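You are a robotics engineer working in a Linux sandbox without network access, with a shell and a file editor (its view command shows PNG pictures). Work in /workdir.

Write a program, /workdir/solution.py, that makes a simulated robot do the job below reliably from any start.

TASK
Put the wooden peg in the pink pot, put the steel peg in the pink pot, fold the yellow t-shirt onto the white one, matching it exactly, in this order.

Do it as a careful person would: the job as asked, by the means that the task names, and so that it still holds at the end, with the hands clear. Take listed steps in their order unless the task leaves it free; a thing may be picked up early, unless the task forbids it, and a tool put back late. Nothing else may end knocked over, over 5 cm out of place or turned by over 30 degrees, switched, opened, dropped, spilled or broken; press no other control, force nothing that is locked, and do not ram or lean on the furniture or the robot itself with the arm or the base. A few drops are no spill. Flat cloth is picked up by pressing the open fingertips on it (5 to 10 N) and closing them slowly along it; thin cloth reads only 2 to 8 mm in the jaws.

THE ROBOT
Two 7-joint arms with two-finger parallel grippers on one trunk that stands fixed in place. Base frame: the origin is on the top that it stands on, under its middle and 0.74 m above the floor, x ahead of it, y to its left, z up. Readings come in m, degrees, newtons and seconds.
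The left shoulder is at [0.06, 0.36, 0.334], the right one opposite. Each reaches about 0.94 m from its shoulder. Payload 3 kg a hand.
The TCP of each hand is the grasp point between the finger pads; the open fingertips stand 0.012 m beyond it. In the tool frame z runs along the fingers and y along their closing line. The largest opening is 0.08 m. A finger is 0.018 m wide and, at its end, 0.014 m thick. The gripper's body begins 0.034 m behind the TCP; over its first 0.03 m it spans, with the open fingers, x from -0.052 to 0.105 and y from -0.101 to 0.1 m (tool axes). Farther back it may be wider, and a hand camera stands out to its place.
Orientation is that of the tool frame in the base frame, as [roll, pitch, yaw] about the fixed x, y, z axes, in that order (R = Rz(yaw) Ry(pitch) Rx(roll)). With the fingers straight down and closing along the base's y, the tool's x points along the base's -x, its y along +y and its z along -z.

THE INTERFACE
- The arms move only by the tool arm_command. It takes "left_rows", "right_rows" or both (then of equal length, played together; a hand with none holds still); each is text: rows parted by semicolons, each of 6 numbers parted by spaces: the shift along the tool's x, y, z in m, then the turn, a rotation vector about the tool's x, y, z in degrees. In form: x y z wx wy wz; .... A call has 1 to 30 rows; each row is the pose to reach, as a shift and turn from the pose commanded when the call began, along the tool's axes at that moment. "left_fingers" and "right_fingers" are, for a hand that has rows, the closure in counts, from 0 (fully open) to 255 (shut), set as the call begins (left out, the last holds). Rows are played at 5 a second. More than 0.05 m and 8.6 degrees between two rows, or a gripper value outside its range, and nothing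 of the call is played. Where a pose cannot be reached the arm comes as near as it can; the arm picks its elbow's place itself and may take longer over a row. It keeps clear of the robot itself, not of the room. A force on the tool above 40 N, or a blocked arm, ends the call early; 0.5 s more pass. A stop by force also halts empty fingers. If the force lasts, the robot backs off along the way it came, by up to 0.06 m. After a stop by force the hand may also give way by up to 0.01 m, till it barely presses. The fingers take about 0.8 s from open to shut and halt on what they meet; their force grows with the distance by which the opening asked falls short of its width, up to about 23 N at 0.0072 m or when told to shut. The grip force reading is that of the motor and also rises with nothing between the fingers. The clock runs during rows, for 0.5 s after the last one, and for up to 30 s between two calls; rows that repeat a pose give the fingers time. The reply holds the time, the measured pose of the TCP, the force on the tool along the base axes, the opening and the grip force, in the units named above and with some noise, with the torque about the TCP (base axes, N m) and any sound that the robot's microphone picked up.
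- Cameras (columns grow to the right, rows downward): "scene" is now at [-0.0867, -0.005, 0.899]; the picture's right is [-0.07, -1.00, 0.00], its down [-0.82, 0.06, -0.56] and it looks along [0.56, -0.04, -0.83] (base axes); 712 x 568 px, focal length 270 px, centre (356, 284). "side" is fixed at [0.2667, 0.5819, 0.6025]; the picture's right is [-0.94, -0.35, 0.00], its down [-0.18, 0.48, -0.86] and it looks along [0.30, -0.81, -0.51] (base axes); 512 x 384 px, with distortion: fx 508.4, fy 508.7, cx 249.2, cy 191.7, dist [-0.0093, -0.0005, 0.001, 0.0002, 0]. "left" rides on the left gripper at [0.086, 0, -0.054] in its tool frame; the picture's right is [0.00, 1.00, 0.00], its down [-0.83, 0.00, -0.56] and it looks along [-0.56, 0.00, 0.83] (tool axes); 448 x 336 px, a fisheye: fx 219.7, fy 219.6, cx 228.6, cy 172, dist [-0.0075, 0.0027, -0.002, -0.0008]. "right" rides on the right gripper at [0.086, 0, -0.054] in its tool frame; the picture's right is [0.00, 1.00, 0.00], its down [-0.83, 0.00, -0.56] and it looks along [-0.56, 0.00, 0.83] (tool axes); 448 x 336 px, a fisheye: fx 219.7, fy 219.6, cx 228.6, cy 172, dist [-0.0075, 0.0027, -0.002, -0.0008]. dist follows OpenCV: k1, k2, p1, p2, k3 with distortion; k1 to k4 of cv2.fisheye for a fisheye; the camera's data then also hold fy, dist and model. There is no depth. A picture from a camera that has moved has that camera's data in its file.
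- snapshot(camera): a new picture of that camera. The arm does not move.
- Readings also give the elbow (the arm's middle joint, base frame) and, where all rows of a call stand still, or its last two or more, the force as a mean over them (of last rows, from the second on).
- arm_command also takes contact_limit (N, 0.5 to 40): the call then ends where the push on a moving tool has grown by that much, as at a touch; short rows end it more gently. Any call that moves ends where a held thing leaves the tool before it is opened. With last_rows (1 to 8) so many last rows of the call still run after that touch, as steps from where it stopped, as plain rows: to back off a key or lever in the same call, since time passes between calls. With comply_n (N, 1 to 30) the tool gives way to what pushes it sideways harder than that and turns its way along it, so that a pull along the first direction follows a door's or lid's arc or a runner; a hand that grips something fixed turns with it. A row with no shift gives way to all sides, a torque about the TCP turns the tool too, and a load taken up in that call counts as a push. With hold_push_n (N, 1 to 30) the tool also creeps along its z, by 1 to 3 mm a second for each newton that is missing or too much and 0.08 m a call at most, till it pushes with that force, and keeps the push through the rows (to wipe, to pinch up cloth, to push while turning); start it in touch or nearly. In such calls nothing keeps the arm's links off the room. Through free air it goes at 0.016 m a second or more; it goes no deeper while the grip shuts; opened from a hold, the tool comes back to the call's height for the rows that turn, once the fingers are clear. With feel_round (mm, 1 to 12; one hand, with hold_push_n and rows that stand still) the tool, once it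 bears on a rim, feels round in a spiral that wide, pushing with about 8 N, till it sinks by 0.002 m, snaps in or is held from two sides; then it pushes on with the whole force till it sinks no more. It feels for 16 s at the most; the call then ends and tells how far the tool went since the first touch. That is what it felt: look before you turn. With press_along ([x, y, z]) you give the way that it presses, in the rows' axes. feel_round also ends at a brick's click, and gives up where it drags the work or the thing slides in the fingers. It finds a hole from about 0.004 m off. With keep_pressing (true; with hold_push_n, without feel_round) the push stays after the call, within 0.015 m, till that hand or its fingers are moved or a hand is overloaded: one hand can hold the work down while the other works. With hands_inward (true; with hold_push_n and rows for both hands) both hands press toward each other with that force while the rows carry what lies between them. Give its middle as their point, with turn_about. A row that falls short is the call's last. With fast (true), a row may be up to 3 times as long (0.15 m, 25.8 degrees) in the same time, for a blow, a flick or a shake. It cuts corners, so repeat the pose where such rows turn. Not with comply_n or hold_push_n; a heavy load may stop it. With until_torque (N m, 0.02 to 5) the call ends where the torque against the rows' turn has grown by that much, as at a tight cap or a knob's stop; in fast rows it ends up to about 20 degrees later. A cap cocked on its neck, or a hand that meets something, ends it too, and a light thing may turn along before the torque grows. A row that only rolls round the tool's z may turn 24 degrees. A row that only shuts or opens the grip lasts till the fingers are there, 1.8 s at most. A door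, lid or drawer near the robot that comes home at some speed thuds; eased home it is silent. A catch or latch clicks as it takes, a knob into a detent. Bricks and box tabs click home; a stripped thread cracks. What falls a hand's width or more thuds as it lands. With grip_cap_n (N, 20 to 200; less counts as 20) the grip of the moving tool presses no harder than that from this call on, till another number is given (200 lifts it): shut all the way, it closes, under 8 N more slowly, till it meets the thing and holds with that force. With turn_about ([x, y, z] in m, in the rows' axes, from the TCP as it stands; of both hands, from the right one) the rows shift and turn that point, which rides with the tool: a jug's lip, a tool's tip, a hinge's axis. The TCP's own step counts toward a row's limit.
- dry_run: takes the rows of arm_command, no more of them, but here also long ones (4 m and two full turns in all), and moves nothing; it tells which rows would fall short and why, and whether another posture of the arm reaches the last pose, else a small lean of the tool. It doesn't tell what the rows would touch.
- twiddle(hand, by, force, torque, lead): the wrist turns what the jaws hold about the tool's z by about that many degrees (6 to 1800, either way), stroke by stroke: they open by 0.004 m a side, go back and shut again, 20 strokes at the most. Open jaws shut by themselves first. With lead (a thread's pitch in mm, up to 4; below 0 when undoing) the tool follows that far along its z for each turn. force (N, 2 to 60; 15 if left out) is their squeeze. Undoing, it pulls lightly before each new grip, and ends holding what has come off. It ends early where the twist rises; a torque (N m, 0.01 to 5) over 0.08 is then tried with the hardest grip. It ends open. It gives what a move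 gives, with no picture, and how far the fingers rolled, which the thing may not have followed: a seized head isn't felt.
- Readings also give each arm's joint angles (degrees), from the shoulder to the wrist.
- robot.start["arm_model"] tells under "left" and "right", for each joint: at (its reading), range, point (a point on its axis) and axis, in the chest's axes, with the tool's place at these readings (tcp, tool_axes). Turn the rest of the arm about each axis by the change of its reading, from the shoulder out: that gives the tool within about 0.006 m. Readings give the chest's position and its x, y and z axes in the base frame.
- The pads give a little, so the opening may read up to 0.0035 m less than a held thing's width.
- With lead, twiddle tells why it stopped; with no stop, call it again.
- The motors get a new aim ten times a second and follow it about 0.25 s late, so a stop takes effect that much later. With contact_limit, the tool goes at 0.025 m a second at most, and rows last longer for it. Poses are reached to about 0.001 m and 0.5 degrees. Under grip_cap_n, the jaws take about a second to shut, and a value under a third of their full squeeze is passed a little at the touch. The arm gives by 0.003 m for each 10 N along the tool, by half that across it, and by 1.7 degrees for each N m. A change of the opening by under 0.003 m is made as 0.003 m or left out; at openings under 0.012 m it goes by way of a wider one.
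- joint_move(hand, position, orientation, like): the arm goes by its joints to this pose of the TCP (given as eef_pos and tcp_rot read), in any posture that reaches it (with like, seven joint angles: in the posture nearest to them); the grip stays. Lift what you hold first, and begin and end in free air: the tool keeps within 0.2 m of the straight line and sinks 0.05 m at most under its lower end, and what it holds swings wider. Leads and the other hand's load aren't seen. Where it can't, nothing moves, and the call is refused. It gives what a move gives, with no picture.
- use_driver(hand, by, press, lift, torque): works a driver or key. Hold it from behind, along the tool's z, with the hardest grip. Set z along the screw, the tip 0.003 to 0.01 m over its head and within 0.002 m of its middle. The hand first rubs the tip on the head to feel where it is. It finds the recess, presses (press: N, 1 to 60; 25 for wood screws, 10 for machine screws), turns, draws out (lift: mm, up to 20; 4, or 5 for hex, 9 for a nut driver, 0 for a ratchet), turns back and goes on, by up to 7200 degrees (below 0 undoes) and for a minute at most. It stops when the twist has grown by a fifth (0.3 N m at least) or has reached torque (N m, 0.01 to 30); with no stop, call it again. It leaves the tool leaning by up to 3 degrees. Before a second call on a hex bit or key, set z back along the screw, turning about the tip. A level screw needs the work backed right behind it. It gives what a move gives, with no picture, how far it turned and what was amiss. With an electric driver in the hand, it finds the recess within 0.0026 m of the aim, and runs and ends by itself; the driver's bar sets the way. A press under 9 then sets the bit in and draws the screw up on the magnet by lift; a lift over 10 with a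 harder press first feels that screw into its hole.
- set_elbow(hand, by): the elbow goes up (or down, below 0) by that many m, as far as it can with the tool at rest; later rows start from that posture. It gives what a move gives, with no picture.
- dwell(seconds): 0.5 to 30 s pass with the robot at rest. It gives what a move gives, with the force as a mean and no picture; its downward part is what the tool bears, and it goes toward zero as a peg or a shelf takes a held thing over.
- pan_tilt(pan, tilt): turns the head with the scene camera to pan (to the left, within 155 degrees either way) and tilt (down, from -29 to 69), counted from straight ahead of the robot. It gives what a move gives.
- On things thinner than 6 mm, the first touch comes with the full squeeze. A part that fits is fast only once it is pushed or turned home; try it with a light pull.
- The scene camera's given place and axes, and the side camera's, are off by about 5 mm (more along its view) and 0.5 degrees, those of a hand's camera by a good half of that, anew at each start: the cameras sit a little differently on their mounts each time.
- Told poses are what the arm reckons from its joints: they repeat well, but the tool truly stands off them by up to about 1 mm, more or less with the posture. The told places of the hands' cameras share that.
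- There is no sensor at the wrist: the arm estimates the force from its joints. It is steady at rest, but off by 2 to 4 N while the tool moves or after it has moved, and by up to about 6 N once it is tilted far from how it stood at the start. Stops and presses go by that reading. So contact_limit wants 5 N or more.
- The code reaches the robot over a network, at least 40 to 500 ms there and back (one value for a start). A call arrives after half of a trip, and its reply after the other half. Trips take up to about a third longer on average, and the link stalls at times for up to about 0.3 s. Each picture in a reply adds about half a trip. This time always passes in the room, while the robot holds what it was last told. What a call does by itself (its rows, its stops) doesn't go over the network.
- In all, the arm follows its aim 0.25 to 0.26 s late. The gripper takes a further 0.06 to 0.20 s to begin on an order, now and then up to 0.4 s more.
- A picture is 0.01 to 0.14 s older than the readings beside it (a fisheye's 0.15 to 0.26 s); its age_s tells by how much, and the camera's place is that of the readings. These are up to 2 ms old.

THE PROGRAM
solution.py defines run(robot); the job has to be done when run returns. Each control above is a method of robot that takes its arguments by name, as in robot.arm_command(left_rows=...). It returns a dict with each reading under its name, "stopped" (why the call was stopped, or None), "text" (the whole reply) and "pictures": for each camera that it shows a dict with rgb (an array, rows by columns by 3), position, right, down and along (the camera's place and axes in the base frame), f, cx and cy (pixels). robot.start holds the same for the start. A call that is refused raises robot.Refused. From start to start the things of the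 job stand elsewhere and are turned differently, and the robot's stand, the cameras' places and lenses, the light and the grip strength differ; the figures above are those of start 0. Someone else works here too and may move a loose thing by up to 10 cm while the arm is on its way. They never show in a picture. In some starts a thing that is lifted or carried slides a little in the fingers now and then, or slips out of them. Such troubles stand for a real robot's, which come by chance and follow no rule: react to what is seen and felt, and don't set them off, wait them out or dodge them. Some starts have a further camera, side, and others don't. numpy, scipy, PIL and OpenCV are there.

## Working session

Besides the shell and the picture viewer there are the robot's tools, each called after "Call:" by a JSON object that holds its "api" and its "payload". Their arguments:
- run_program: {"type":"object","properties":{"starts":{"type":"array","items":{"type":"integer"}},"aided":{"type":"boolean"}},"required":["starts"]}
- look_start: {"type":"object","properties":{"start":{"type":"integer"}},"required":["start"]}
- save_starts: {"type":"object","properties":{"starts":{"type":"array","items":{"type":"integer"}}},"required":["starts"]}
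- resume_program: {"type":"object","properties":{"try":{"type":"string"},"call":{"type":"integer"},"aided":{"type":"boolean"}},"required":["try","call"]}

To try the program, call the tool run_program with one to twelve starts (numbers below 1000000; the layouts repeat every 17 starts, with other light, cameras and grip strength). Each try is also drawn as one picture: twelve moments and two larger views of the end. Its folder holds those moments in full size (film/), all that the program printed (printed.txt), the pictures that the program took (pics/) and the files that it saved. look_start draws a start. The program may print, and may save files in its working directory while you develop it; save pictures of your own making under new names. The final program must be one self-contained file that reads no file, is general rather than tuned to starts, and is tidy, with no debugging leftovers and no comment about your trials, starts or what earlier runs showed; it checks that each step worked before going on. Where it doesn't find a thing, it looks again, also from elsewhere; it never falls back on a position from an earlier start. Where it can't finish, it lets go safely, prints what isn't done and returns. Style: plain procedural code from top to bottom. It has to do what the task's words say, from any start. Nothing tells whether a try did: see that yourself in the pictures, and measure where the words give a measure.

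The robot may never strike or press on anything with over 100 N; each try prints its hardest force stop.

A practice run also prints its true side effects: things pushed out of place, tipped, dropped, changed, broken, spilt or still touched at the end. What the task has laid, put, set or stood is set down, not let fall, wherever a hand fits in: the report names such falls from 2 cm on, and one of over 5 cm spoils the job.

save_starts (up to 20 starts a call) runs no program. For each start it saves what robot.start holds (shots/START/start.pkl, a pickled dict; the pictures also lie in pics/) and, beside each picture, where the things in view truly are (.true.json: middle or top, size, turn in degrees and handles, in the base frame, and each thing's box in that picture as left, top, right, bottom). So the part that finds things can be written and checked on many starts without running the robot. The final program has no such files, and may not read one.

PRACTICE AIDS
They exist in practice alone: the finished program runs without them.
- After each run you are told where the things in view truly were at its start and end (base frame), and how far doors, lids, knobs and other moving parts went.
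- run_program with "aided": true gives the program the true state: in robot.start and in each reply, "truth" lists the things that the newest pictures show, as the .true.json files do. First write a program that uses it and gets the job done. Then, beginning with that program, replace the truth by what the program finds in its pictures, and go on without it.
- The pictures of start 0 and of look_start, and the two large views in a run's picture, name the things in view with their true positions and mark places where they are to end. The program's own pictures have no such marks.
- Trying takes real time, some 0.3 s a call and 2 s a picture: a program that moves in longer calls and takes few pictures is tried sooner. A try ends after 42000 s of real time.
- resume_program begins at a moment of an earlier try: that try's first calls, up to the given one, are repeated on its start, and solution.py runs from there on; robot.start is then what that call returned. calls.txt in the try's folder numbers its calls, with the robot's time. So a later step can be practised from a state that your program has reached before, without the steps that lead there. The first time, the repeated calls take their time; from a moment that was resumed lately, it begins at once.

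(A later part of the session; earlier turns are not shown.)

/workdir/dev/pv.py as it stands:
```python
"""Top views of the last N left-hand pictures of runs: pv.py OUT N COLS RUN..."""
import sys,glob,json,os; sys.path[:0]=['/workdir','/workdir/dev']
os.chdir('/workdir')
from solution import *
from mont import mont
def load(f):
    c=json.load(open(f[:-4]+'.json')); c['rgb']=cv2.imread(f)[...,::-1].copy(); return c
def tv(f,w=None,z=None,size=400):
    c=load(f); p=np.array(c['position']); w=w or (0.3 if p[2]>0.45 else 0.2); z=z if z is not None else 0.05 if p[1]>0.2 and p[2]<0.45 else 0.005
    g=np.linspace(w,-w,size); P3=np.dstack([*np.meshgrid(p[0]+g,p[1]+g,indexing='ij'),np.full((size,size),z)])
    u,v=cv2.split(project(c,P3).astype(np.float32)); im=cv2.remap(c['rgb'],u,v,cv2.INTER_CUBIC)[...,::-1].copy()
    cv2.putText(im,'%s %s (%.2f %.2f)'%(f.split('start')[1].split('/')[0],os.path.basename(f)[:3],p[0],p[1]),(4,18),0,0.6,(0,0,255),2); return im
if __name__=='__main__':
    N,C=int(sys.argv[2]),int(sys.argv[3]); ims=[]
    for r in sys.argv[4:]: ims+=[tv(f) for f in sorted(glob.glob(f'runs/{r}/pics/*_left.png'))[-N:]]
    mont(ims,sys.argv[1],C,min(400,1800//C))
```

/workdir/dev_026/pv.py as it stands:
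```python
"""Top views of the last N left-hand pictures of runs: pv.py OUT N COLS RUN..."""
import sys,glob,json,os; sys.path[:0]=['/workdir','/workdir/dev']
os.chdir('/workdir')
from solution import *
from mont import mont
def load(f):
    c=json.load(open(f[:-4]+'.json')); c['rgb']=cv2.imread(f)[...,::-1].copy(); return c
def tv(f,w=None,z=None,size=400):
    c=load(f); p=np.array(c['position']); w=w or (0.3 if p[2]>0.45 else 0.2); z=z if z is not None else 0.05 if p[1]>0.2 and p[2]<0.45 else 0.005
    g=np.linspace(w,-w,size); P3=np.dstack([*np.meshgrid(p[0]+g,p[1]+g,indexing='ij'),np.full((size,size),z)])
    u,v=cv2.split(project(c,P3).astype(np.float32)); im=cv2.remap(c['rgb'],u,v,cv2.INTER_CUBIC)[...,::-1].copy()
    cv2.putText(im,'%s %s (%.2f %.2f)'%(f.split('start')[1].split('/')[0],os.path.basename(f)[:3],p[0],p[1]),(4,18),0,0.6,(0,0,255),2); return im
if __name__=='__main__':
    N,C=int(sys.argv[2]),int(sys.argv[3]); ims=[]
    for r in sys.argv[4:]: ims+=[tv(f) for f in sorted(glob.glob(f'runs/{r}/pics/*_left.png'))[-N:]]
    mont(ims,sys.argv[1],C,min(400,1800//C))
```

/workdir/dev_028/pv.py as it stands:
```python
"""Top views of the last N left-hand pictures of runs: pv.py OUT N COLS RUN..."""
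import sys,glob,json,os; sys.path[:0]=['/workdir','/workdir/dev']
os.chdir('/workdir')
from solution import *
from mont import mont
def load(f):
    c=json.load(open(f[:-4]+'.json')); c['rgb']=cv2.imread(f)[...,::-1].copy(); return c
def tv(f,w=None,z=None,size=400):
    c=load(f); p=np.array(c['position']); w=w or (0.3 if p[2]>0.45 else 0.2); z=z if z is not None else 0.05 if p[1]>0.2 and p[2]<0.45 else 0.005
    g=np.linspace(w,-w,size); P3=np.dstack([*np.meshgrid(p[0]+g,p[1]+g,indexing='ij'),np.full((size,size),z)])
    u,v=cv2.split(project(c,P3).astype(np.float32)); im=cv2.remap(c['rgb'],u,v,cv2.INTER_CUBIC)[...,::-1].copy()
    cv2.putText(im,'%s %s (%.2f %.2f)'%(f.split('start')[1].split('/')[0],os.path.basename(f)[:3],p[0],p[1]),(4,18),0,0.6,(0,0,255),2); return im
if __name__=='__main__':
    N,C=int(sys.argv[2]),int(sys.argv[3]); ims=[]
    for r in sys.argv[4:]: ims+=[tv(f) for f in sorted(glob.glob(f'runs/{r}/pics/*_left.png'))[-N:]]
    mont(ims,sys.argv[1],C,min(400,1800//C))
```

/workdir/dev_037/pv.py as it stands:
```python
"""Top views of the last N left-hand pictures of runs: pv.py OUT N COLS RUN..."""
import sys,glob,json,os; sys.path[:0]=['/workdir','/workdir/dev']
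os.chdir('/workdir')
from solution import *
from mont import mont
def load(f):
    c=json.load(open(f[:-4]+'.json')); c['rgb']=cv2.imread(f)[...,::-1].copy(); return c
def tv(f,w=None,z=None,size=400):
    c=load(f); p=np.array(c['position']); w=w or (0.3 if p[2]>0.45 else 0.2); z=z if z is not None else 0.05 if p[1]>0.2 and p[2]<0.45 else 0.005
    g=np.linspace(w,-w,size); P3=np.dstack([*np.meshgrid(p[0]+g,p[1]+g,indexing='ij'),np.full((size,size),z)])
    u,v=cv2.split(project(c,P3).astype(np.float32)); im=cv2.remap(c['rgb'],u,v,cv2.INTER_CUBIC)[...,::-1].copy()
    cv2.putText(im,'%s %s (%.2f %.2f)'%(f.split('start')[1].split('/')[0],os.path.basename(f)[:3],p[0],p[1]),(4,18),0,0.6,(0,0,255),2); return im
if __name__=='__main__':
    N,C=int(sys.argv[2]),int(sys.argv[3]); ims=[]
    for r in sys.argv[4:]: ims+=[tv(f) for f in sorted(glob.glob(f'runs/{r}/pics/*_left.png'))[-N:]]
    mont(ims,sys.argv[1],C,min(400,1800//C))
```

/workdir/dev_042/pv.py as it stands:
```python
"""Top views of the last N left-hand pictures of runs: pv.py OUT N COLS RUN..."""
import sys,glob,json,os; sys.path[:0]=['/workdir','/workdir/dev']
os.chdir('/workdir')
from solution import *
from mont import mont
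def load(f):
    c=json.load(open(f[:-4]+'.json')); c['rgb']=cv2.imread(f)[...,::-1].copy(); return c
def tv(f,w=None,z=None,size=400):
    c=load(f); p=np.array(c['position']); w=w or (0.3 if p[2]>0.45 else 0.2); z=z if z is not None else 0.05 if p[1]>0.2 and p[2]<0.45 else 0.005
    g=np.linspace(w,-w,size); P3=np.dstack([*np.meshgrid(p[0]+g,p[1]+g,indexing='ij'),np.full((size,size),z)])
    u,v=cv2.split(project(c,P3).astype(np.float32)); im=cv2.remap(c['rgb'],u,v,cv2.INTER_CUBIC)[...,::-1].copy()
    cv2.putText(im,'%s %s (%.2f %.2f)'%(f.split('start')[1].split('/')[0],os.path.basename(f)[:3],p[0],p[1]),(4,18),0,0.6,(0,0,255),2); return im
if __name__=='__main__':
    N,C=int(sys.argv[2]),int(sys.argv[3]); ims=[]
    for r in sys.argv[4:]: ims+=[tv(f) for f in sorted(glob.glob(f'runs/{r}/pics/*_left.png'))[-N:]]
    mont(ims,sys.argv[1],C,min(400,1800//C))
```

Call:
{"api": "resume_program", "payload": {"try": "044_start322", "call": 1, "aided": true}}

```text
start 322: the program ran to its end; ended at 5 s after 8 calls; force stops 0; side effects: none; picture: runs/045_start322/film.png
truly, at the start (base frame, m): wooden peg middle [0.647, -0.14, 0.008], turned 118.0 degrees; pink pot middle [0.492, -0.207, 0.025], turned 122.0 degrees; steel peg middle [0.629, -0.244, 0.008], turned 25.0 degrees; yellow t-shirt middle [0.523, 0.179, 0.032], its own corners (two of the hem, then the upper outer ends) [[0.444, 0.175, 0.001], [0.516, 0.183, 0.001], [0.572, 0.081, 0.001], [0.468, 0.256, 0.001]], the middle of its top edge [0.607, 0.157, 0.005], 20% lying open
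truly, at the end (base frame, m): wooden peg middle [0.647, -0.14, 0.008], turned 118.0 degrees; pink pot middle [0.492, -0.207, 0.025], turned 122.0 degrees; steel peg middle [0.629, -0.244, 0.008], turned 25.0 degrees; yellow t-shirt middle [0.523, 0.179, 0.032], its own corners (two of the hem, then the upper outer ends) [[0.444, 0.175, 0.001], [0.516, 0.183, 0.001], [0.572, 0.081, 0.001], [0.468, 0.256, 0.001]], the middle of its top edge [0.607, 0.157, 0.005], 20% lying open
[6.360e-01 2.190e-01 5.600e-02 8.600e+01 9.681e+00 0.000e+00] every row is in reach
[6.36e-01 2.19e-01 5.60e-02 8.60e+01 0.00e+00 0.00e+00] right hand would fall short: row 2, 3 (row 2: the arm is stretched; short by 0.013 m and 0.0 degrees; no clear posture reaches the last pose from here; it does with the tool turned by [20.0, -23.0, 0.0] degrees about the base axes
[7.0200e-01 1.5500e-01 5.6000e-02 9.8000e+01 1.7458e+01 0.0000e+00] every row is in reach
[7.02e-01 1.55e-01 5.60e-02 9.80e+01 0.00e+00 0.00e+00] right hand would fall short: row 2, 3 (row 2: the arm is stretched; short by 0.021 m and 0.0 degrees; no clear posture reaches the last pose from here; it does with the tool turned by [4.0, -30.0, 0.0] degrees about the base axes)
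[6.6600e-01 2.0000e-01 5.6000e-02 9.3000e+01 1.5168e+01 0.0000e+00] every row is in reach
[6.66e-01 2.00e-01 5.60e-02 9.30e+01 0.00e+00 0.00e+00] right hand would fall short: row 2, 3 (row 2: the arm is stretched; short by 0.024 m and 0.0 degrees; no clear posture reaches the last pose from here; it does with the tool turned by [22.0, -20.0, 0.0] degrees about the base axes
[6.7500e-01 2.1000e-01 5.6000e-02 9.3000e+01 1.7458e+01 0.0000e+00] every row is in reach
[6.75e-01 2.10e-01 5.60e-02 9.30e+01 0.00e+00 0.00e+00] right hand would fall short: row 2, 3 (row 2: the arm is stretched; short by 0.042 m and 0.0 degrees; no clear posture reaches the last pose from here)
```

```bash
cd /workdir; cp dev/final_045.py solution.py; mkdir -p dev_045; cp dev/[a-e]_*.py dev/z_debug.py dev_045/; grep -nE "\b(say|tell|P|trace|truth|keep)\(|DEBUG|open\(" solution.py; grep -c "^def run" solution.py; python3 -c "import solution"
```

```text
1
```

Call:
{"api": "run_program", "payload": {"starts": [323,324,325,328,330,331,333,335,336,337,355,339], "aided": false}}

```text
start 323: the program ran to its end; ended at 319 s after 149 calls; force stops 0; side effects: none; picture: runs/046_start323/film.png
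truly, at the start (base frame, m): wooden peg middle [0.642, -0.232, 0.008], turned 88.0 degrees; pink pot middle [0.456, -0.303, 0.025], turned -18.0 degrees; steel peg middle [0.62, -0.354, 0.008], turned 94.0 degrees; yellow t-shirt middle [0.523, 0.079, 0.032], its own corners (two of the hem, then the upper outer ends) [[0.444, 0.075, 0.001], [0.516, 0.083, 0.001], [0.572, -0.019, 0.001], [0.468, 0.156, 0.001]], the middle of its top edge [0.607, 0.057, 0.005], 20% lying open; folded white t-shirt middle [0.566, 0.453, 0.031], turned 89.0 degrees; folded blue t-shirt middle [0.558, 0.45, 0.01], turned 90.0 degrees
truly, at the end (base frame, m): wooden peg middle [0.458, -0.302, 0.012], turned 91.0 degrees; pink pot middle [0.456, -0.303, 0.025], turned -18.0 degrees; steel peg middle [0.454, -0.303, 0.028], turned -179.0 degrees; yellow t-shirt middle [0.574, 0.456, 0.056], its own corners (two of the hem, then the upper outer ends) [[0.495, 0.413, 0.056], [0.498, 0.537, 0.049], [0.542, 0.513, 0.06], [0.541, 0.403, 0.056]], the middle of its top edge [0.456, 0.469, 0.041], 29% lying open; folded white t-shirt middle [0.573, 0.454, 0.031], turned 86.0 degrees; folded blue t-shirt middle [0.565, 0.454, 0.01], turned 86.0 degrees; blue washing trug middle [0.297, 0.526, 0.043], turned 1.0 degrees
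Done.

start 324: the program ran to its end; ended at 367 s after 143 calls; force stops 1, the hardest at 53 N; side effects: none; picture: runs/046_start324/film.png
truly, at the start (base frame, m): wooden peg middle [0.646, -0.149, 0.008], turned -71.0 degrees; pink pot middle [0.513, -0.149, 0.025], turned -68.0 degrees; steel peg middle [0.614, -0.293, 0.008], turned 85.0 degrees; yellow t-shirt middle [0.523, 0.179, 0.032], its own corners (two of the hem, then the upper outer ends) [[0.444, 0.175, 0.001], [0.516, 0.183, 0.001], [0.572, 0.081, 0.001], [0.468, 0.256, 0.001]], the middle of its top edge [0.607, 0.157, 0.005], 20% lying open
truly, at the end (base frame, m): wooden peg middle [0.514, -0.148, 0.012], turned -72.0 degrees; pink pot middle [0.513, -0.149, 0.025], turned -68.0 degrees; steel peg middle [0.518, -0.148, 0.028], turned 18.0 degrees; yellow t-shirt middle [0.542, 0.559, 0.054], its own corners (two of the hem, then the upper outer ends) [[0.46, 0.535, 0.056], [0.456, 0.613, 0.045], [0.51, 0.623, 0.055], [0.516, 0.522, 0.059]], the middle of its top edge [0.427, 0.577, 0.038], 28% lying open; folded white t-shirt middle [0.544, 0.562, 0.031], turned 84.0 degrees; folded blue t-shirt middle [0.545, 0.563, 0.01], turned 83.0 degrees; blue washing trug middle [0.229, 0.571, 0.043], turned -5.0 degrees
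Done.

start 325: the program ran to its end; ended at 454 s after 182 calls; force stops 0; side effects: none; picture: runs/046_start325/film.png
truly, at the start (base frame, m): wooden peg middle [0.631, -0.171, 0.008], turned -175.0 degrees; pink pot middle [0.473, -0.267, 0.025], turned 109.0 degrees; steel peg middle [0.615, -0.311, 0.008], turned -99.0 degrees; yellow t-shirt middle [0.523, 0.179, 0.032], its own corners (two of the hem, then the upper outer ends) [[0.444, 0.175, 0.001], [0.516, 0.183, 0.001], [0.572, 0.081, 0.001], [0.468, 0.256, 0.001]], the middle of its top edge [0.607, 0.157, 0.005], 20% lying open
truly, at the end (base frame, m): wooden peg middle [0.473, -0.268, 0.012], turned -175.0 degrees; pink pot middle [0.473, -0.267, 0.025], turned 109.0 degrees; steel peg middle [0.474, -0.266, 0.028], turned -84.0 degrees; yellow t-shirt middle [0.544, 0.611, 0.054], its own corners (two of the hem, then the upper outer ends) [[0.465, 0.549, 0.055], [0.459, 0.655, 0.053], [0.505, 0.696, 0.051], [0.492, 0.558, 0.051]], the middle of its top edge [0.428, 0.609, 0.043], 30% lying open; folded white t-shirt middle [0.541, 0.602, 0.031], turned 91.0 degrees; folded blue t-shirt middle [0.54, 0.598, 0.01], turned 90.0 degrees
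Stopped: the shirt does not lie squarely on the pile
Not done: match it to the white one

start 328: the program ran to its end; ended at 318 s after 148 calls; force stops 0; side effects: none; picture: runs/046_start328/film.png
truly, at the start (base frame, m): wooden peg middle [0.612, -0.142, 0.008], turned 103.0 degrees; pink pot middle [0.467, -0.243, 0.025], turned -39.0 degrees; steel peg middle [0.609, -0.268, 0.008], turned 94.0 degrees; yellow t-shirt middle [0.523, 0.179, 0.032], its own corners (two of the hem, then the upper outer ends) [[0.444, 0.175, 0.001], [0.516, 0.183, 0.001], [0.572, 0.081, 0.001], [0.468, 0.256, 0.001]], the middle of its top edge [0.607, 0.157, 0.005], 20% lying open
truly, at the end (base frame, m): wooden peg middle [0.468, -0.242, 0.012], turned 102.0 degrees; pink pot middle [0.467, -0.243, 0.025], turned -39.0 degrees; steel peg middle [0.462, -0.242, 0.028], turned -169.0 degrees; yellow t-shirt middle [0.561, 0.544, 0.056], its own corners (two of the hem, then the upper outer ends) [[0.494, 0.512, 0.06], [0.473, 0.589, 0.046], [0.516, 0.606, 0.062], [0.525, 0.502, 0.059]], the middle of its top edge [0.438, 0.535, 0.043], 28% lying open; folded white t-shirt middle [0.55, 0.542, 0.031], turned 94.0 degrees; folded blue t-shirt middle [0.549, 0.536, 0.01], turned 93.0 degrees
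Done.

start 330: the program ran to its end; ended at 319 s after 135 calls; force stops 0; side effects: none; picture: runs/046_start330/film.png
truly, at the start (base frame, m): wooden peg middle [0.645, -0.139, 0.008], turned 1.0 degrees; pink pot middle [0.507, -0.194, 0.025], turned -15.0 degrees; steel peg middle [0.62, -0.25, 0.008], turned 90.0 degrees; yellow t-shirt middle [0.517, 0.161, 0.032], its own corners (two of the hem, then the upper outer ends) [[0.596, 0.165, 0.001], [0.524, 0.157, 0.001], [0.468, 0.259, 0.001], [0.572, 0.084, 0.001]], the middle of its top edge [0.433, 0.183, 0.005], 20% lying open
truly, at the end (base frame, m): wooden peg middle [0.509, -0.197, 0.012], turned 4.0 degrees; pink pot middle [0.507, -0.194, 0.025], turned -15.0 degrees; steel peg middle [0.509, -0.194, 0.028], turned 97.0 degrees; yellow t-shirt middle [0.554, 0.566, 0.056], its own corners (two of the hem, then the upper outer ends) [[0.464, 0.524, 0.053], [0.479, 0.63, 0.055], [0.509, 0.628, 0.07], [0.515, 0.515, 0.052]], the middle of its top edge [0.445, 0.563, 0.043], 27% lying open; folded white t-shirt middle [0.552, 0.564, 0.031], turned 88.0 degrees; folded blue t-shirt middle [0.553, 0.563, 0.01], turned 87.0 degrees
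Done.

start 331: the program ran to its end; ended at 298 s after 134 calls; force stops 0; side effects: none; picture: runs/046_start331/film.png
truly, at the start (base frame, m): wooden peg middle [0.616, -0.16, 0.008], turned 155.0 degrees; pink pot middle [0.473, -0.251, 0.025], turned -40.0 degrees; steel peg middle [0.654, -0.275, 0.008], turned 90.0 degrees; yellow t-shirt middle [0.517, 0.161, 0.032], its own corners (two of the hem, then the upper outer ends) [[0.596, 0.165, 0.001], [0.524, 0.157, 0.001], [0.468, 0.259, 0.001], [0.572, 0.084, 0.001]], the middle of its top edge [0.433, 0.183, 0.005], 20% lying open
truly, at the end (base frame, m): wooden peg middle [0.471, -0.25, 0.012], turned 156.0 degrees; pink pot middle [0.473, -0.251, 0.025], turned -40.0 degrees; steel peg middle [0.472, -0.25, 0.028], turned -114.0 degrees; yellow t-shirt middle [0.565, 0.537, 0.054], its own corners (two of the hem, then the upper outer ends) [[0.478, 0.494, 0.054], [0.493, 0.58, 0.056], [0.524, 0.586, 0.055], [0.539, 0.488, 0.054]], the middle of its top edge [0.451, 0.528, 0.043], 27% lying open; folded white t-shirt middle [0.555, 0.534, 0.031], turned 95.0 degrees; folded blue t-shirt middle [0.553, 0.528, 0.01], turned 94.0 degrees
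Done.

start 333: the program ran to its end; ended at 289 s after 136 calls; force stops 0; side effects: none; picture: runs/046_start333/film.png
truly, at the start (base frame, m): wooden peg middle [0.623, -0.132, 0.008], turned -18.0 degrees; pink pot middle [0.494, -0.175, 0.025], turned 61.0 degrees; steel peg middle [0.628, -0.288, 0.008], turned 55.0 degrees; yellow t-shirt middle [0.517, 0.161, 0.032], its own corners (two of the hem, then the upper outer ends) [[0.596, 0.165, 0.001], [0.524, 0.157, 0.001], [0.468, 0.259, 0.001], [0.572, 0.084, 0.001]], the middle of its top edge [0.433, 0.183, 0.005], 20% lying open
truly, at the end (base frame, m): wooden peg middle [0.496, -0.175, 0.012], turned -19.0 degrees; pink pot middle [0.494, -0.175, 0.025], turned 61.0 degrees; steel peg middle [0.494, -0.172, 0.028], turned 72.0 degrees; yellow t-shirt middle [0.555, 0.543, 0.056], its own corners (two of the hem, then the upper outer ends) [[0.47, 0.471, 0.045], [0.48, 0.582, 0.05], [0.512, 0.599, 0.054], [0.516, 0.487, 0.058]], the middle of its top edge [0.438, 0.541, 0.043], 28% lying open; folded white t-shirt middle [0.549, 0.545, 0.031], turned 91.0 degrees; folded blue t-shirt middle [0.549, 0.541, 0.01], turned 90.0 degrees; blue washing trug middle [0.248, 0.575, 0.043], turned -6.0 degrees
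Done.

start 335: the program ran to its end; ended at 318 s after 146 calls; force stops 0; side effects: none; picture: runs/046_start335/film.png
truly, at the start (base frame, m): wooden peg middle [0.608, -0.166, 0.008], turned 148.0 degrees; pink pot middle [0.485, -0.224, 0.025], turned 111.0 degrees; steel peg middle [0.617, -0.29, 0.008], turned 46.0 degrees; yellow t-shirt middle [0.523, 0.179, 0.032], its own corners (two of the hem, then the upper outer ends) [[0.444, 0.175, 0.001], [0.516, 0.183, 0.001], [0.572, 0.081, 0.001], [0.468, 0.256, 0.001]], the middle of its top edge [0.607, 0.157, 0.005], 20% lying open
truly, at the end (base frame, m): wooden peg middle [0.487, -0.221, 0.012], turned 151.0 degrees; pink pot middle [0.485, -0.224, 0.025], turned 111.0 degrees; steel peg middle [0.488, -0.223, 0.028], turned 59.0 degrees; yellow t-shirt middle [0.562, 0.551, 0.056], its own corners (two of the hem, then the upper outer ends) [[0.475, 0.495, 0.061], [0.464, 0.588, 0.045], [0.522, 0.604, 0.061], [0.521, 0.498, 0.054]], the middle of its top edge [0.456, 0.56, 0.043], 26% lying open; folded white t-shirt middle [0.549, 0.546, 0.031], turned 91.0 degrees; folded blue t-shirt middle [0.549, 0.542, 0.01], turned 90.0 degrees; blue washing trug middle [0.242, 0.581, 0.043], turned -10.0 degrees
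Done.

start 336: the program ran to its end; ended at 335 s after 150 calls; force stops 1, the hardest at 48 N; side effects: none; picture: runs/046_start336/film.png
truly, at the start (base frame, m): wooden peg middle [0.607, -0.152, 0.008], turned 179.0 degrees; pink pot middle [0.476, -0.206, 0.025], turned 101.0 degrees; steel peg middle [0.65, -0.306, 0.008], turned 108.0 degrees; yellow t-shirt middle [0.523, 0.179, 0.032], its own corners (two of the hem, then the upper outer ends) [[0.444, 0.175, 0.001], [0.516, 0.183, 0.001], [0.572, 0.081, 0.001], [0.468, 0.256, 0.001]], the middle of its top edge [0.607, 0.157, 0.005], 20% lying open
truly, at the end (base frame, m): wooden peg middle [0.479, -0.206, 0.012], turned 175.0 degrees; pink pot middle [0.476, -0.206, 0.025], turned 101.0 degrees; steel peg middle [0.473, -0.207, 0.028], turned -98.0 degrees; yellow t-shirt middle [0.555, 0.57, 0.055], its own corners (two of the hem, then the upper outer ends) [[0.487, 0.537, 0.057], [0.471, 0.598, 0.053], [0.507, 0.625, 0.058], [0.534, 0.509, 0.055]], the middle of its top edge [0.423, 0.575, 0.039], 29% lying open; folded white t-shirt middle [0.55, 0.569, 0.031], turned 94.0 degrees; folded blue t-shirt middle [0.549, 0.563, 0.01], turned 93.0 degrees; blue washing trug middle [0.241, 0.579, 0.043], turned 0.0 degrees
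Done.

start 337: the program ran to its end; ended at 325 s after 146 calls; force stops 1, the hardest at 45 N; side effects: none; picture: runs/046_start337/film.png
truly, at the start (base frame, m): wooden peg middle [0.645, -0.158, 0.008], turned -138.0 degrees; pink pot middle [0.521, -0.227, 0.025], turned -119.0 degrees; steel peg middle [0.647, -0.284, 0.008], turned 120.0 degrees; yellow t-shirt middle [0.517, 0.161, 0.032], its own corners (two of the hem, then the upper outer ends) [[0.596, 0.165, 0.001], [0.524, 0.157, 0.001], [0.468, 0.259, 0.001], [0.572, 0.084, 0.001]], the middle of its top edge [0.433, 0.183, 0.005], 20% lying open; folded white t-shirt middle [0.552, 0.493, 0.031], turned 95.0 degrees; folded blue t-shirt middle [0.551, 0.487, 0.01], turned 93.0 degrees
truly, at the end (base frame, m): wooden peg middle [0.521, -0.227, 0.012], turned -137.0 degrees; pink pot middle [0.521, -0.227, 0.025], turned -119.0 degrees; steel peg middle [0.515, -0.226, 0.028], turned 130.0 degrees; yellow t-shirt middle [0.564, 0.502, 0.056], its own corners (two of the hem, then the upper outer ends) [[0.476, 0.425, 0.05], [0.489, 0.547, 0.06], [0.527, 0.547, 0.056], [0.542, 0.44, 0.054]], the middle of its top edge [0.448, 0.483, 0.043], 28% lying open; folded white t-shirt middle [0.551, 0.503, 0.031], turned 91.0 degrees; folded blue t-shirt middle [0.552, 0.495, 0.01], turned 93.0 degrees
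Done.

start 355: the program ran to its end; ended at 313 s after 146 calls; force stops 0; side effects: none; picture: runs/046_start355/film.png
truly, at the start (base frame, m): wooden peg middle [0.219, -0.171, 0.008], turned 38.0 degrees; pink pot middle [0.083, -0.096, 0.025], turned 38.0 degrees; steel peg middle [0.151, -0.259, 0.008], turned 45.0 degrees; yellow t-shirt middle [0.338, 0.102, 0.032], its own corners (two of the hem, then the upper outer ends) [[0.397, 0.049, 0.001], [0.34, 0.094, 0.001], [0.372, 0.206, 0.001], [0.322, 0.009, 0.001]], the middle of its top edge [0.294, 0.177, 0.005], 20% lying open; folded white t-shirt middle [0.636, 0.349, 0.031], turned 46.0 degrees
truly, at the end (base frame, m): wooden peg middle [0.088, -0.082, 0.012], turned -17.0 degrees; pink pot middle [0.083, -0.097, 0.025], turned 38.0 degrees; steel peg middle [0.076, -0.11, 0.012], turned -27.0 degrees; yellow t-shirt middle [0.641, 0.343, 0.055], its own corners (two of the hem, then the upper outer ends) [[0.564, 0.376, 0.055], [0.617, 0.431, 0.049], [0.651, 0.404, 0.055], [0.589, 0.323, 0.05]], the middle of its top edge [0.557, 0.421, 0.043], 28% lying open; folded white t-shirt middle [0.637, 0.35, 0.031], turned 45.0 degrees; folded blue t-shirt middle [0.637, 0.347, 0.01], turned 44.0 degrees; blue washing trug middle [0.457, 0.617, 0.043], turned -45.0 degrees
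Done.

start 339: the program ran to its end; ended at 328 s after 158 calls; force stops 1, the hardest at 48 N; side effects: none; picture: runs/046_start339/film.png
truly, at the start (base frame, m): wooden peg middle [0.647, -0.14, 0.008], turned 118.0 degrees; pink pot middle [0.492, -0.207, 0.025], turned 122.0 degrees; steel peg middle [0.629, -0.244, 0.008], turned 25.0 degrees; yellow t-shirt middle [0.523, 0.179, 0.032], its own corners (two of the hem, then the upper outer ends) [[0.444, 0.175, 0.001], [0.516, 0.183, 0.001], [0.572, 0.081, 0.001], [0.468, 0.256, 0.001]], the middle of its top edge [0.607, 0.157, 0.005], 20% lying open; folded white t-shirt middle [0.556, 0.542, 0.031], turned 90.0 degrees; folded blue t-shirt middle [0.558, 0.54, 0.01], turned 88.0 degrees
truly, at the end (base frame, m): wooden peg middle [0.49, -0.205, 0.012], turned 120.0 degrees; pink pot middle [0.492, -0.207, 0.025], turned 122.0 degrees; steel peg middle [0.493, -0.206, 0.028], turned 30.0 degrees; yellow t-shirt middle [0.563, 0.552, 0.057], its own corners (two of the hem, then the upper outer ends) [[0.473, 0.517, 0.047], [0.498, 0.6, 0.059], [0.539, 0.641, 0.048], [0.535, 0.51, 0.062]], the middle of its top edge [0.437, 0.552, 0.043], 28% lying open; folded white t-shirt middle [0.555, 0.548, 0.031], turned 90.0 degrees; folded blue t-shirt middle [0.556, 0.545, 0.01], turned 89.0 degrees
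Done.
```

```bash
cd /workdir; cmp solution.py dev/final_045.py && echo same; python3 dev/t40.py runs/046_start*; python3 dev/pv.py v/last046.png 1 6 046_start323 046_start324 046_start325 046_start328 046_start330 046_start331 046_start333 046_start335 046_start336 046_start337 046_start355 046_start339
python3 - <<'E'
import numpy as np
D={323:((0.573,0.454),86,(0.456,0.469),(0.574,0.456)),324:((0.544,0.562),84,(0.427,0.577),(0.542,0.559)),325:((0.541,0.602),91,(0.428,0.609),(0.544,0.611)),
328:((0.55,0.542),94,(0.438,0.535),(0.561,0.544)),330:((0.552,0.564),88,(0.445,0.563),(0.554,0.566)),331:((0.555,0.534),95,(0.451,0.528),(0.565,0.537)),
333:((0.549,0.545),91,(0.438,0.541),(0.555,0.543)),335:((0.549,0.546),91,(0.456,0.56),(0.562,0.551)),336:((0.55,0.569),94,(0.423,0.575),(0.555,0.57)),
337:((0.551,0.503),91,(0.448,0.483),(0.564,0.502)),355:((0.637,0.35),45,(0.557,0.421),(0.641,0.343)),339:((0.555,0.548),90,(0.437,0.552),(0.563,0.552))}
for k,(m,a,n,y) in D.items():
    t=np.radians(a-90); u=np.array([np.cos(t),np.sin(t)]); v=np.array([-u[1],u[0]])
    d=np.subtract(n,m); e=np.subtract(y,m)
    print(k,'neck s %.3f t %+.3f  middle s %+.3f t %+.3f'%(d@u,d@v,e@u,e@v))
E
```

```text
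same
323 173 own -10.5  +5.5  +5.5  -0.5 ( 5.5) | fine  -7.0  +9.0 +10.0  +2.0 (10.0) | print t  +2.6 skew +1.0 fill 0.980
324 170 own -12.6  -7.4  +4.9  +3.2 ( 4.9) | fine -10.0  -4.5  +9.5  +6.5 ( 9.5) | print t  -3.9 skew +1.0 fill 0.984
325 185 own  +5.2  -3.0  +5.5 +13.5 (13.5) | fine  +9.0  -0.5 +11.5 +16.5 (16.5) | print t -10.5 skew +4.0 fill 0.979
325 198 own  +3.6  -2.0  +9.1 +19.9 (19.9) | fine  +7.5  +1.0 +15.0 +23.5 (23.5) | print t  -7.2 skew +2.0 fill 0.986
325 213 own  -0.9 +14.0  +5.2  +7.8 (14.0) | fine  +3.5 +17.0  +9.5 +11.0 (17.0) | print t  +5.2 skew -1.0 fill 0.985
328 171 own  +3.3  -2.7  +2.6  +0.1 ( 3.3) | fine  +6.5  -0.5  +7.0  +3.0 ( 7.0) | print t  -3.5 skew +3.0 fill 0.992
330 158 own  -7.6  -1.6  -5.3  -0.8 (-0.8) | fine  -4.0  +1.0  -1.0  +3.5 ( 3.5) | print t  -0.1 skew +3.0 fill 0.995
331 156 own  +5.0  -1.2  -5.3  -3.6 ( 5.0) | fine  +8.0  +2.0  -0.0  -0.5 ( 8.0) | print t  +3.3 skew +2.0 fill 0.998
333 157 own  -6.3  -7.5  -3.2  +3.4 ( 3.4) | fine  -3.0  -5.5  +2.0  +7.0 ( 7.0) | print t  +1.3 skew +3.0 fill 0.991
335 169 own  -0.2  -0.7 -16.0  -1.3 (-0.2) | fine  +3.0  +2.0 -11.0  +1.5 ( 3.0) | print t  +8.7 skew +2.0 fill 0.989
336 173 own  -5.5  -0.4  +7.7  -3.1 ( 7.7) | fine  -3.0  +2.0 +12.0  -0.5 (12.0) | print t  -5.9 skew -2.0 fill 0.978
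337 168 own  +2.4  +4.9  -5.7  +0.2 ( 4.9) | fine  +5.0  +7.5  -0.5  +3.0 ( 7.5) | print t  +0.6 skew -2.0 fill 0.994
339 181 own  +0.0  +5.4  +3.8  -3.9 ( 5.4) | fine  +3.0  +9.0  +8.0  -1.5 ( 9.0) | print t -13.8 skew -3.0 fill 0.984
355 167 own  -4.1  -6.1  -3.7  -1.0 (-1.0) | fine  -1.0  -3.5  +1.5  +1.0 ( 1.5) | print t  -9.3 skew +1.0 fill 1.000
323 neck s -0.118 t +0.007  middle s +0.001 t +0.002
324 neck s -0.118 t +0.003  middle s -0.002 t -0.003
325 neck s -0.113 t +0.009  middle s +0.003 t +0.009
328 neck s -0.112 t +0.001  middle s +0.011 t +0.001
330 neck s -0.107 t -0.005  middle s +0.002 t +0.002
331 neck s -0.104 t +0.003  middle s +0.010 t +0.002
333 neck s -0.111 t -0.002  middle s +0.006 t -0.002
335 neck s -0.093 t +0.016  middle s +0.013 t +0.005
336 neck s -0.126 t +0.015  middle s +0.005 t +0.001
337 neck s -0.103 t -0.018  middle s +0.013 t -0.001
355 neck s -0.107 t -0.006  middle s +0.008 t -0.002
339 neck s -0.118 t +0.004  middle s +0.008 t +0.004
```

View /workdir/v/m.png

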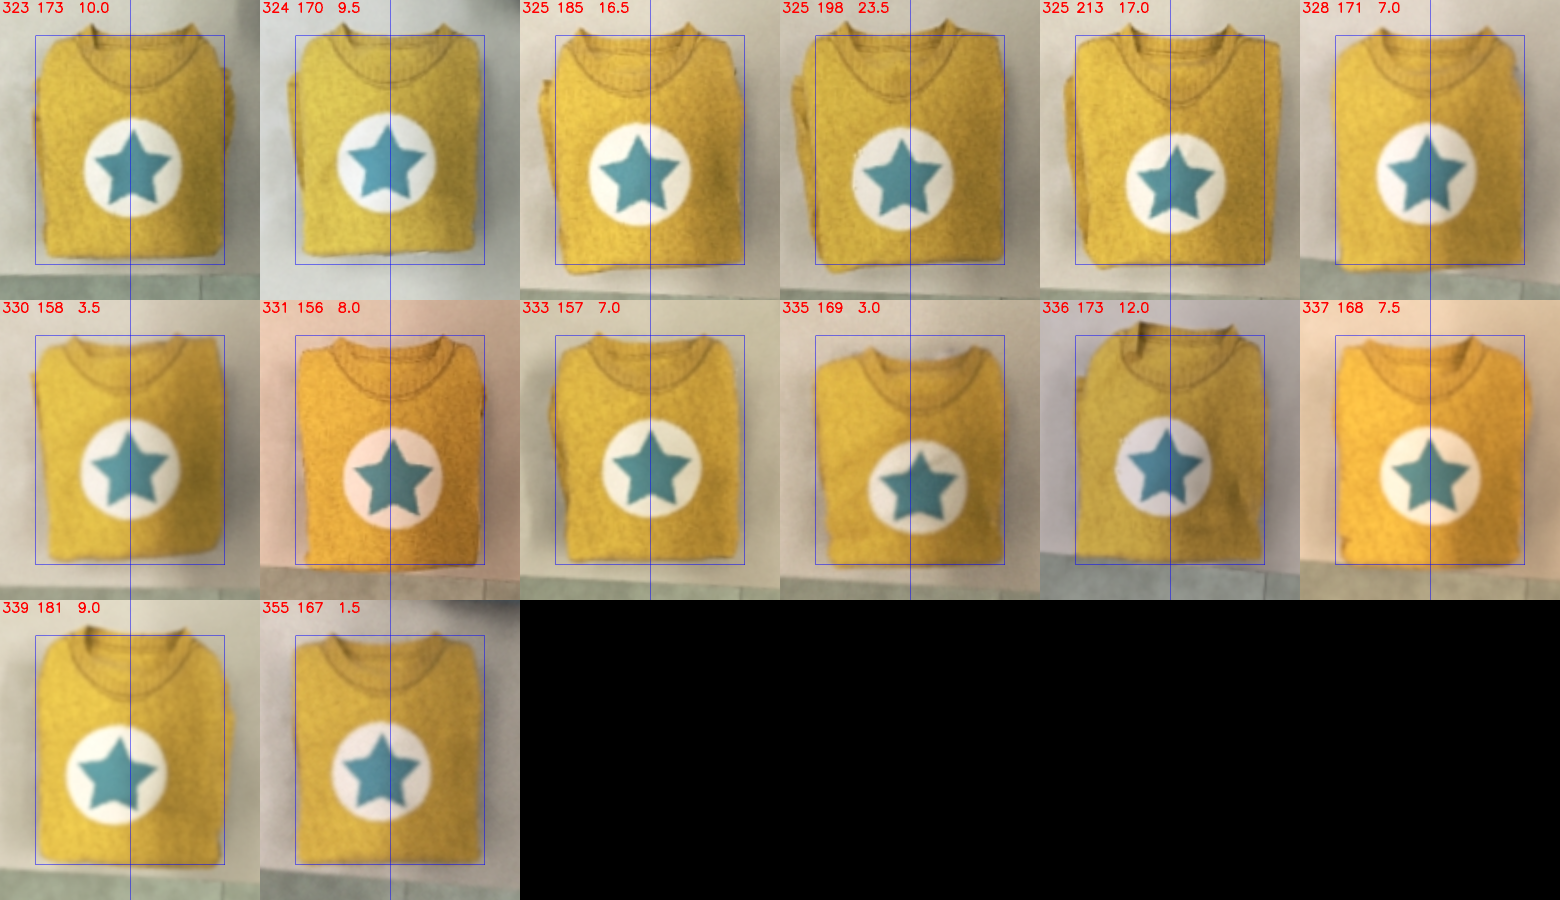

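View /workdir/v/last046.png

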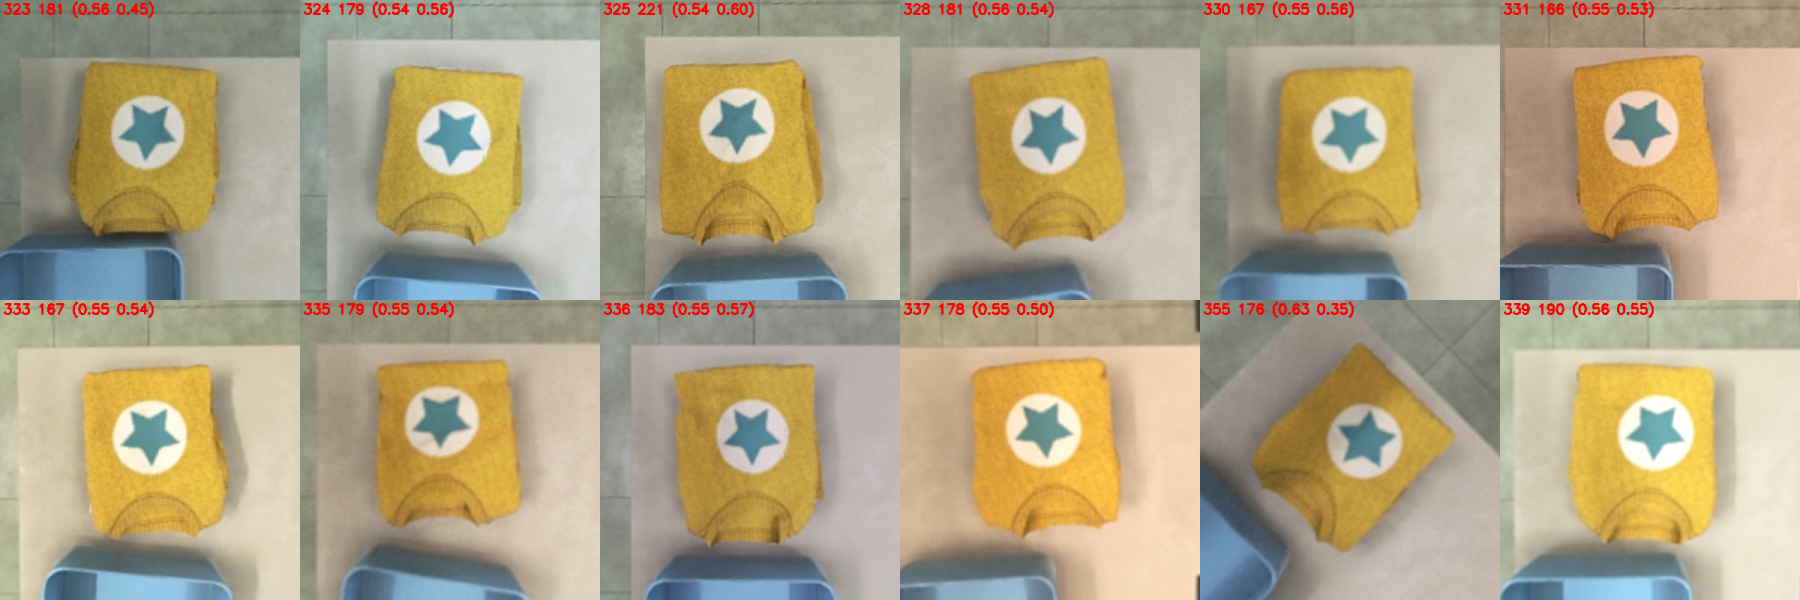

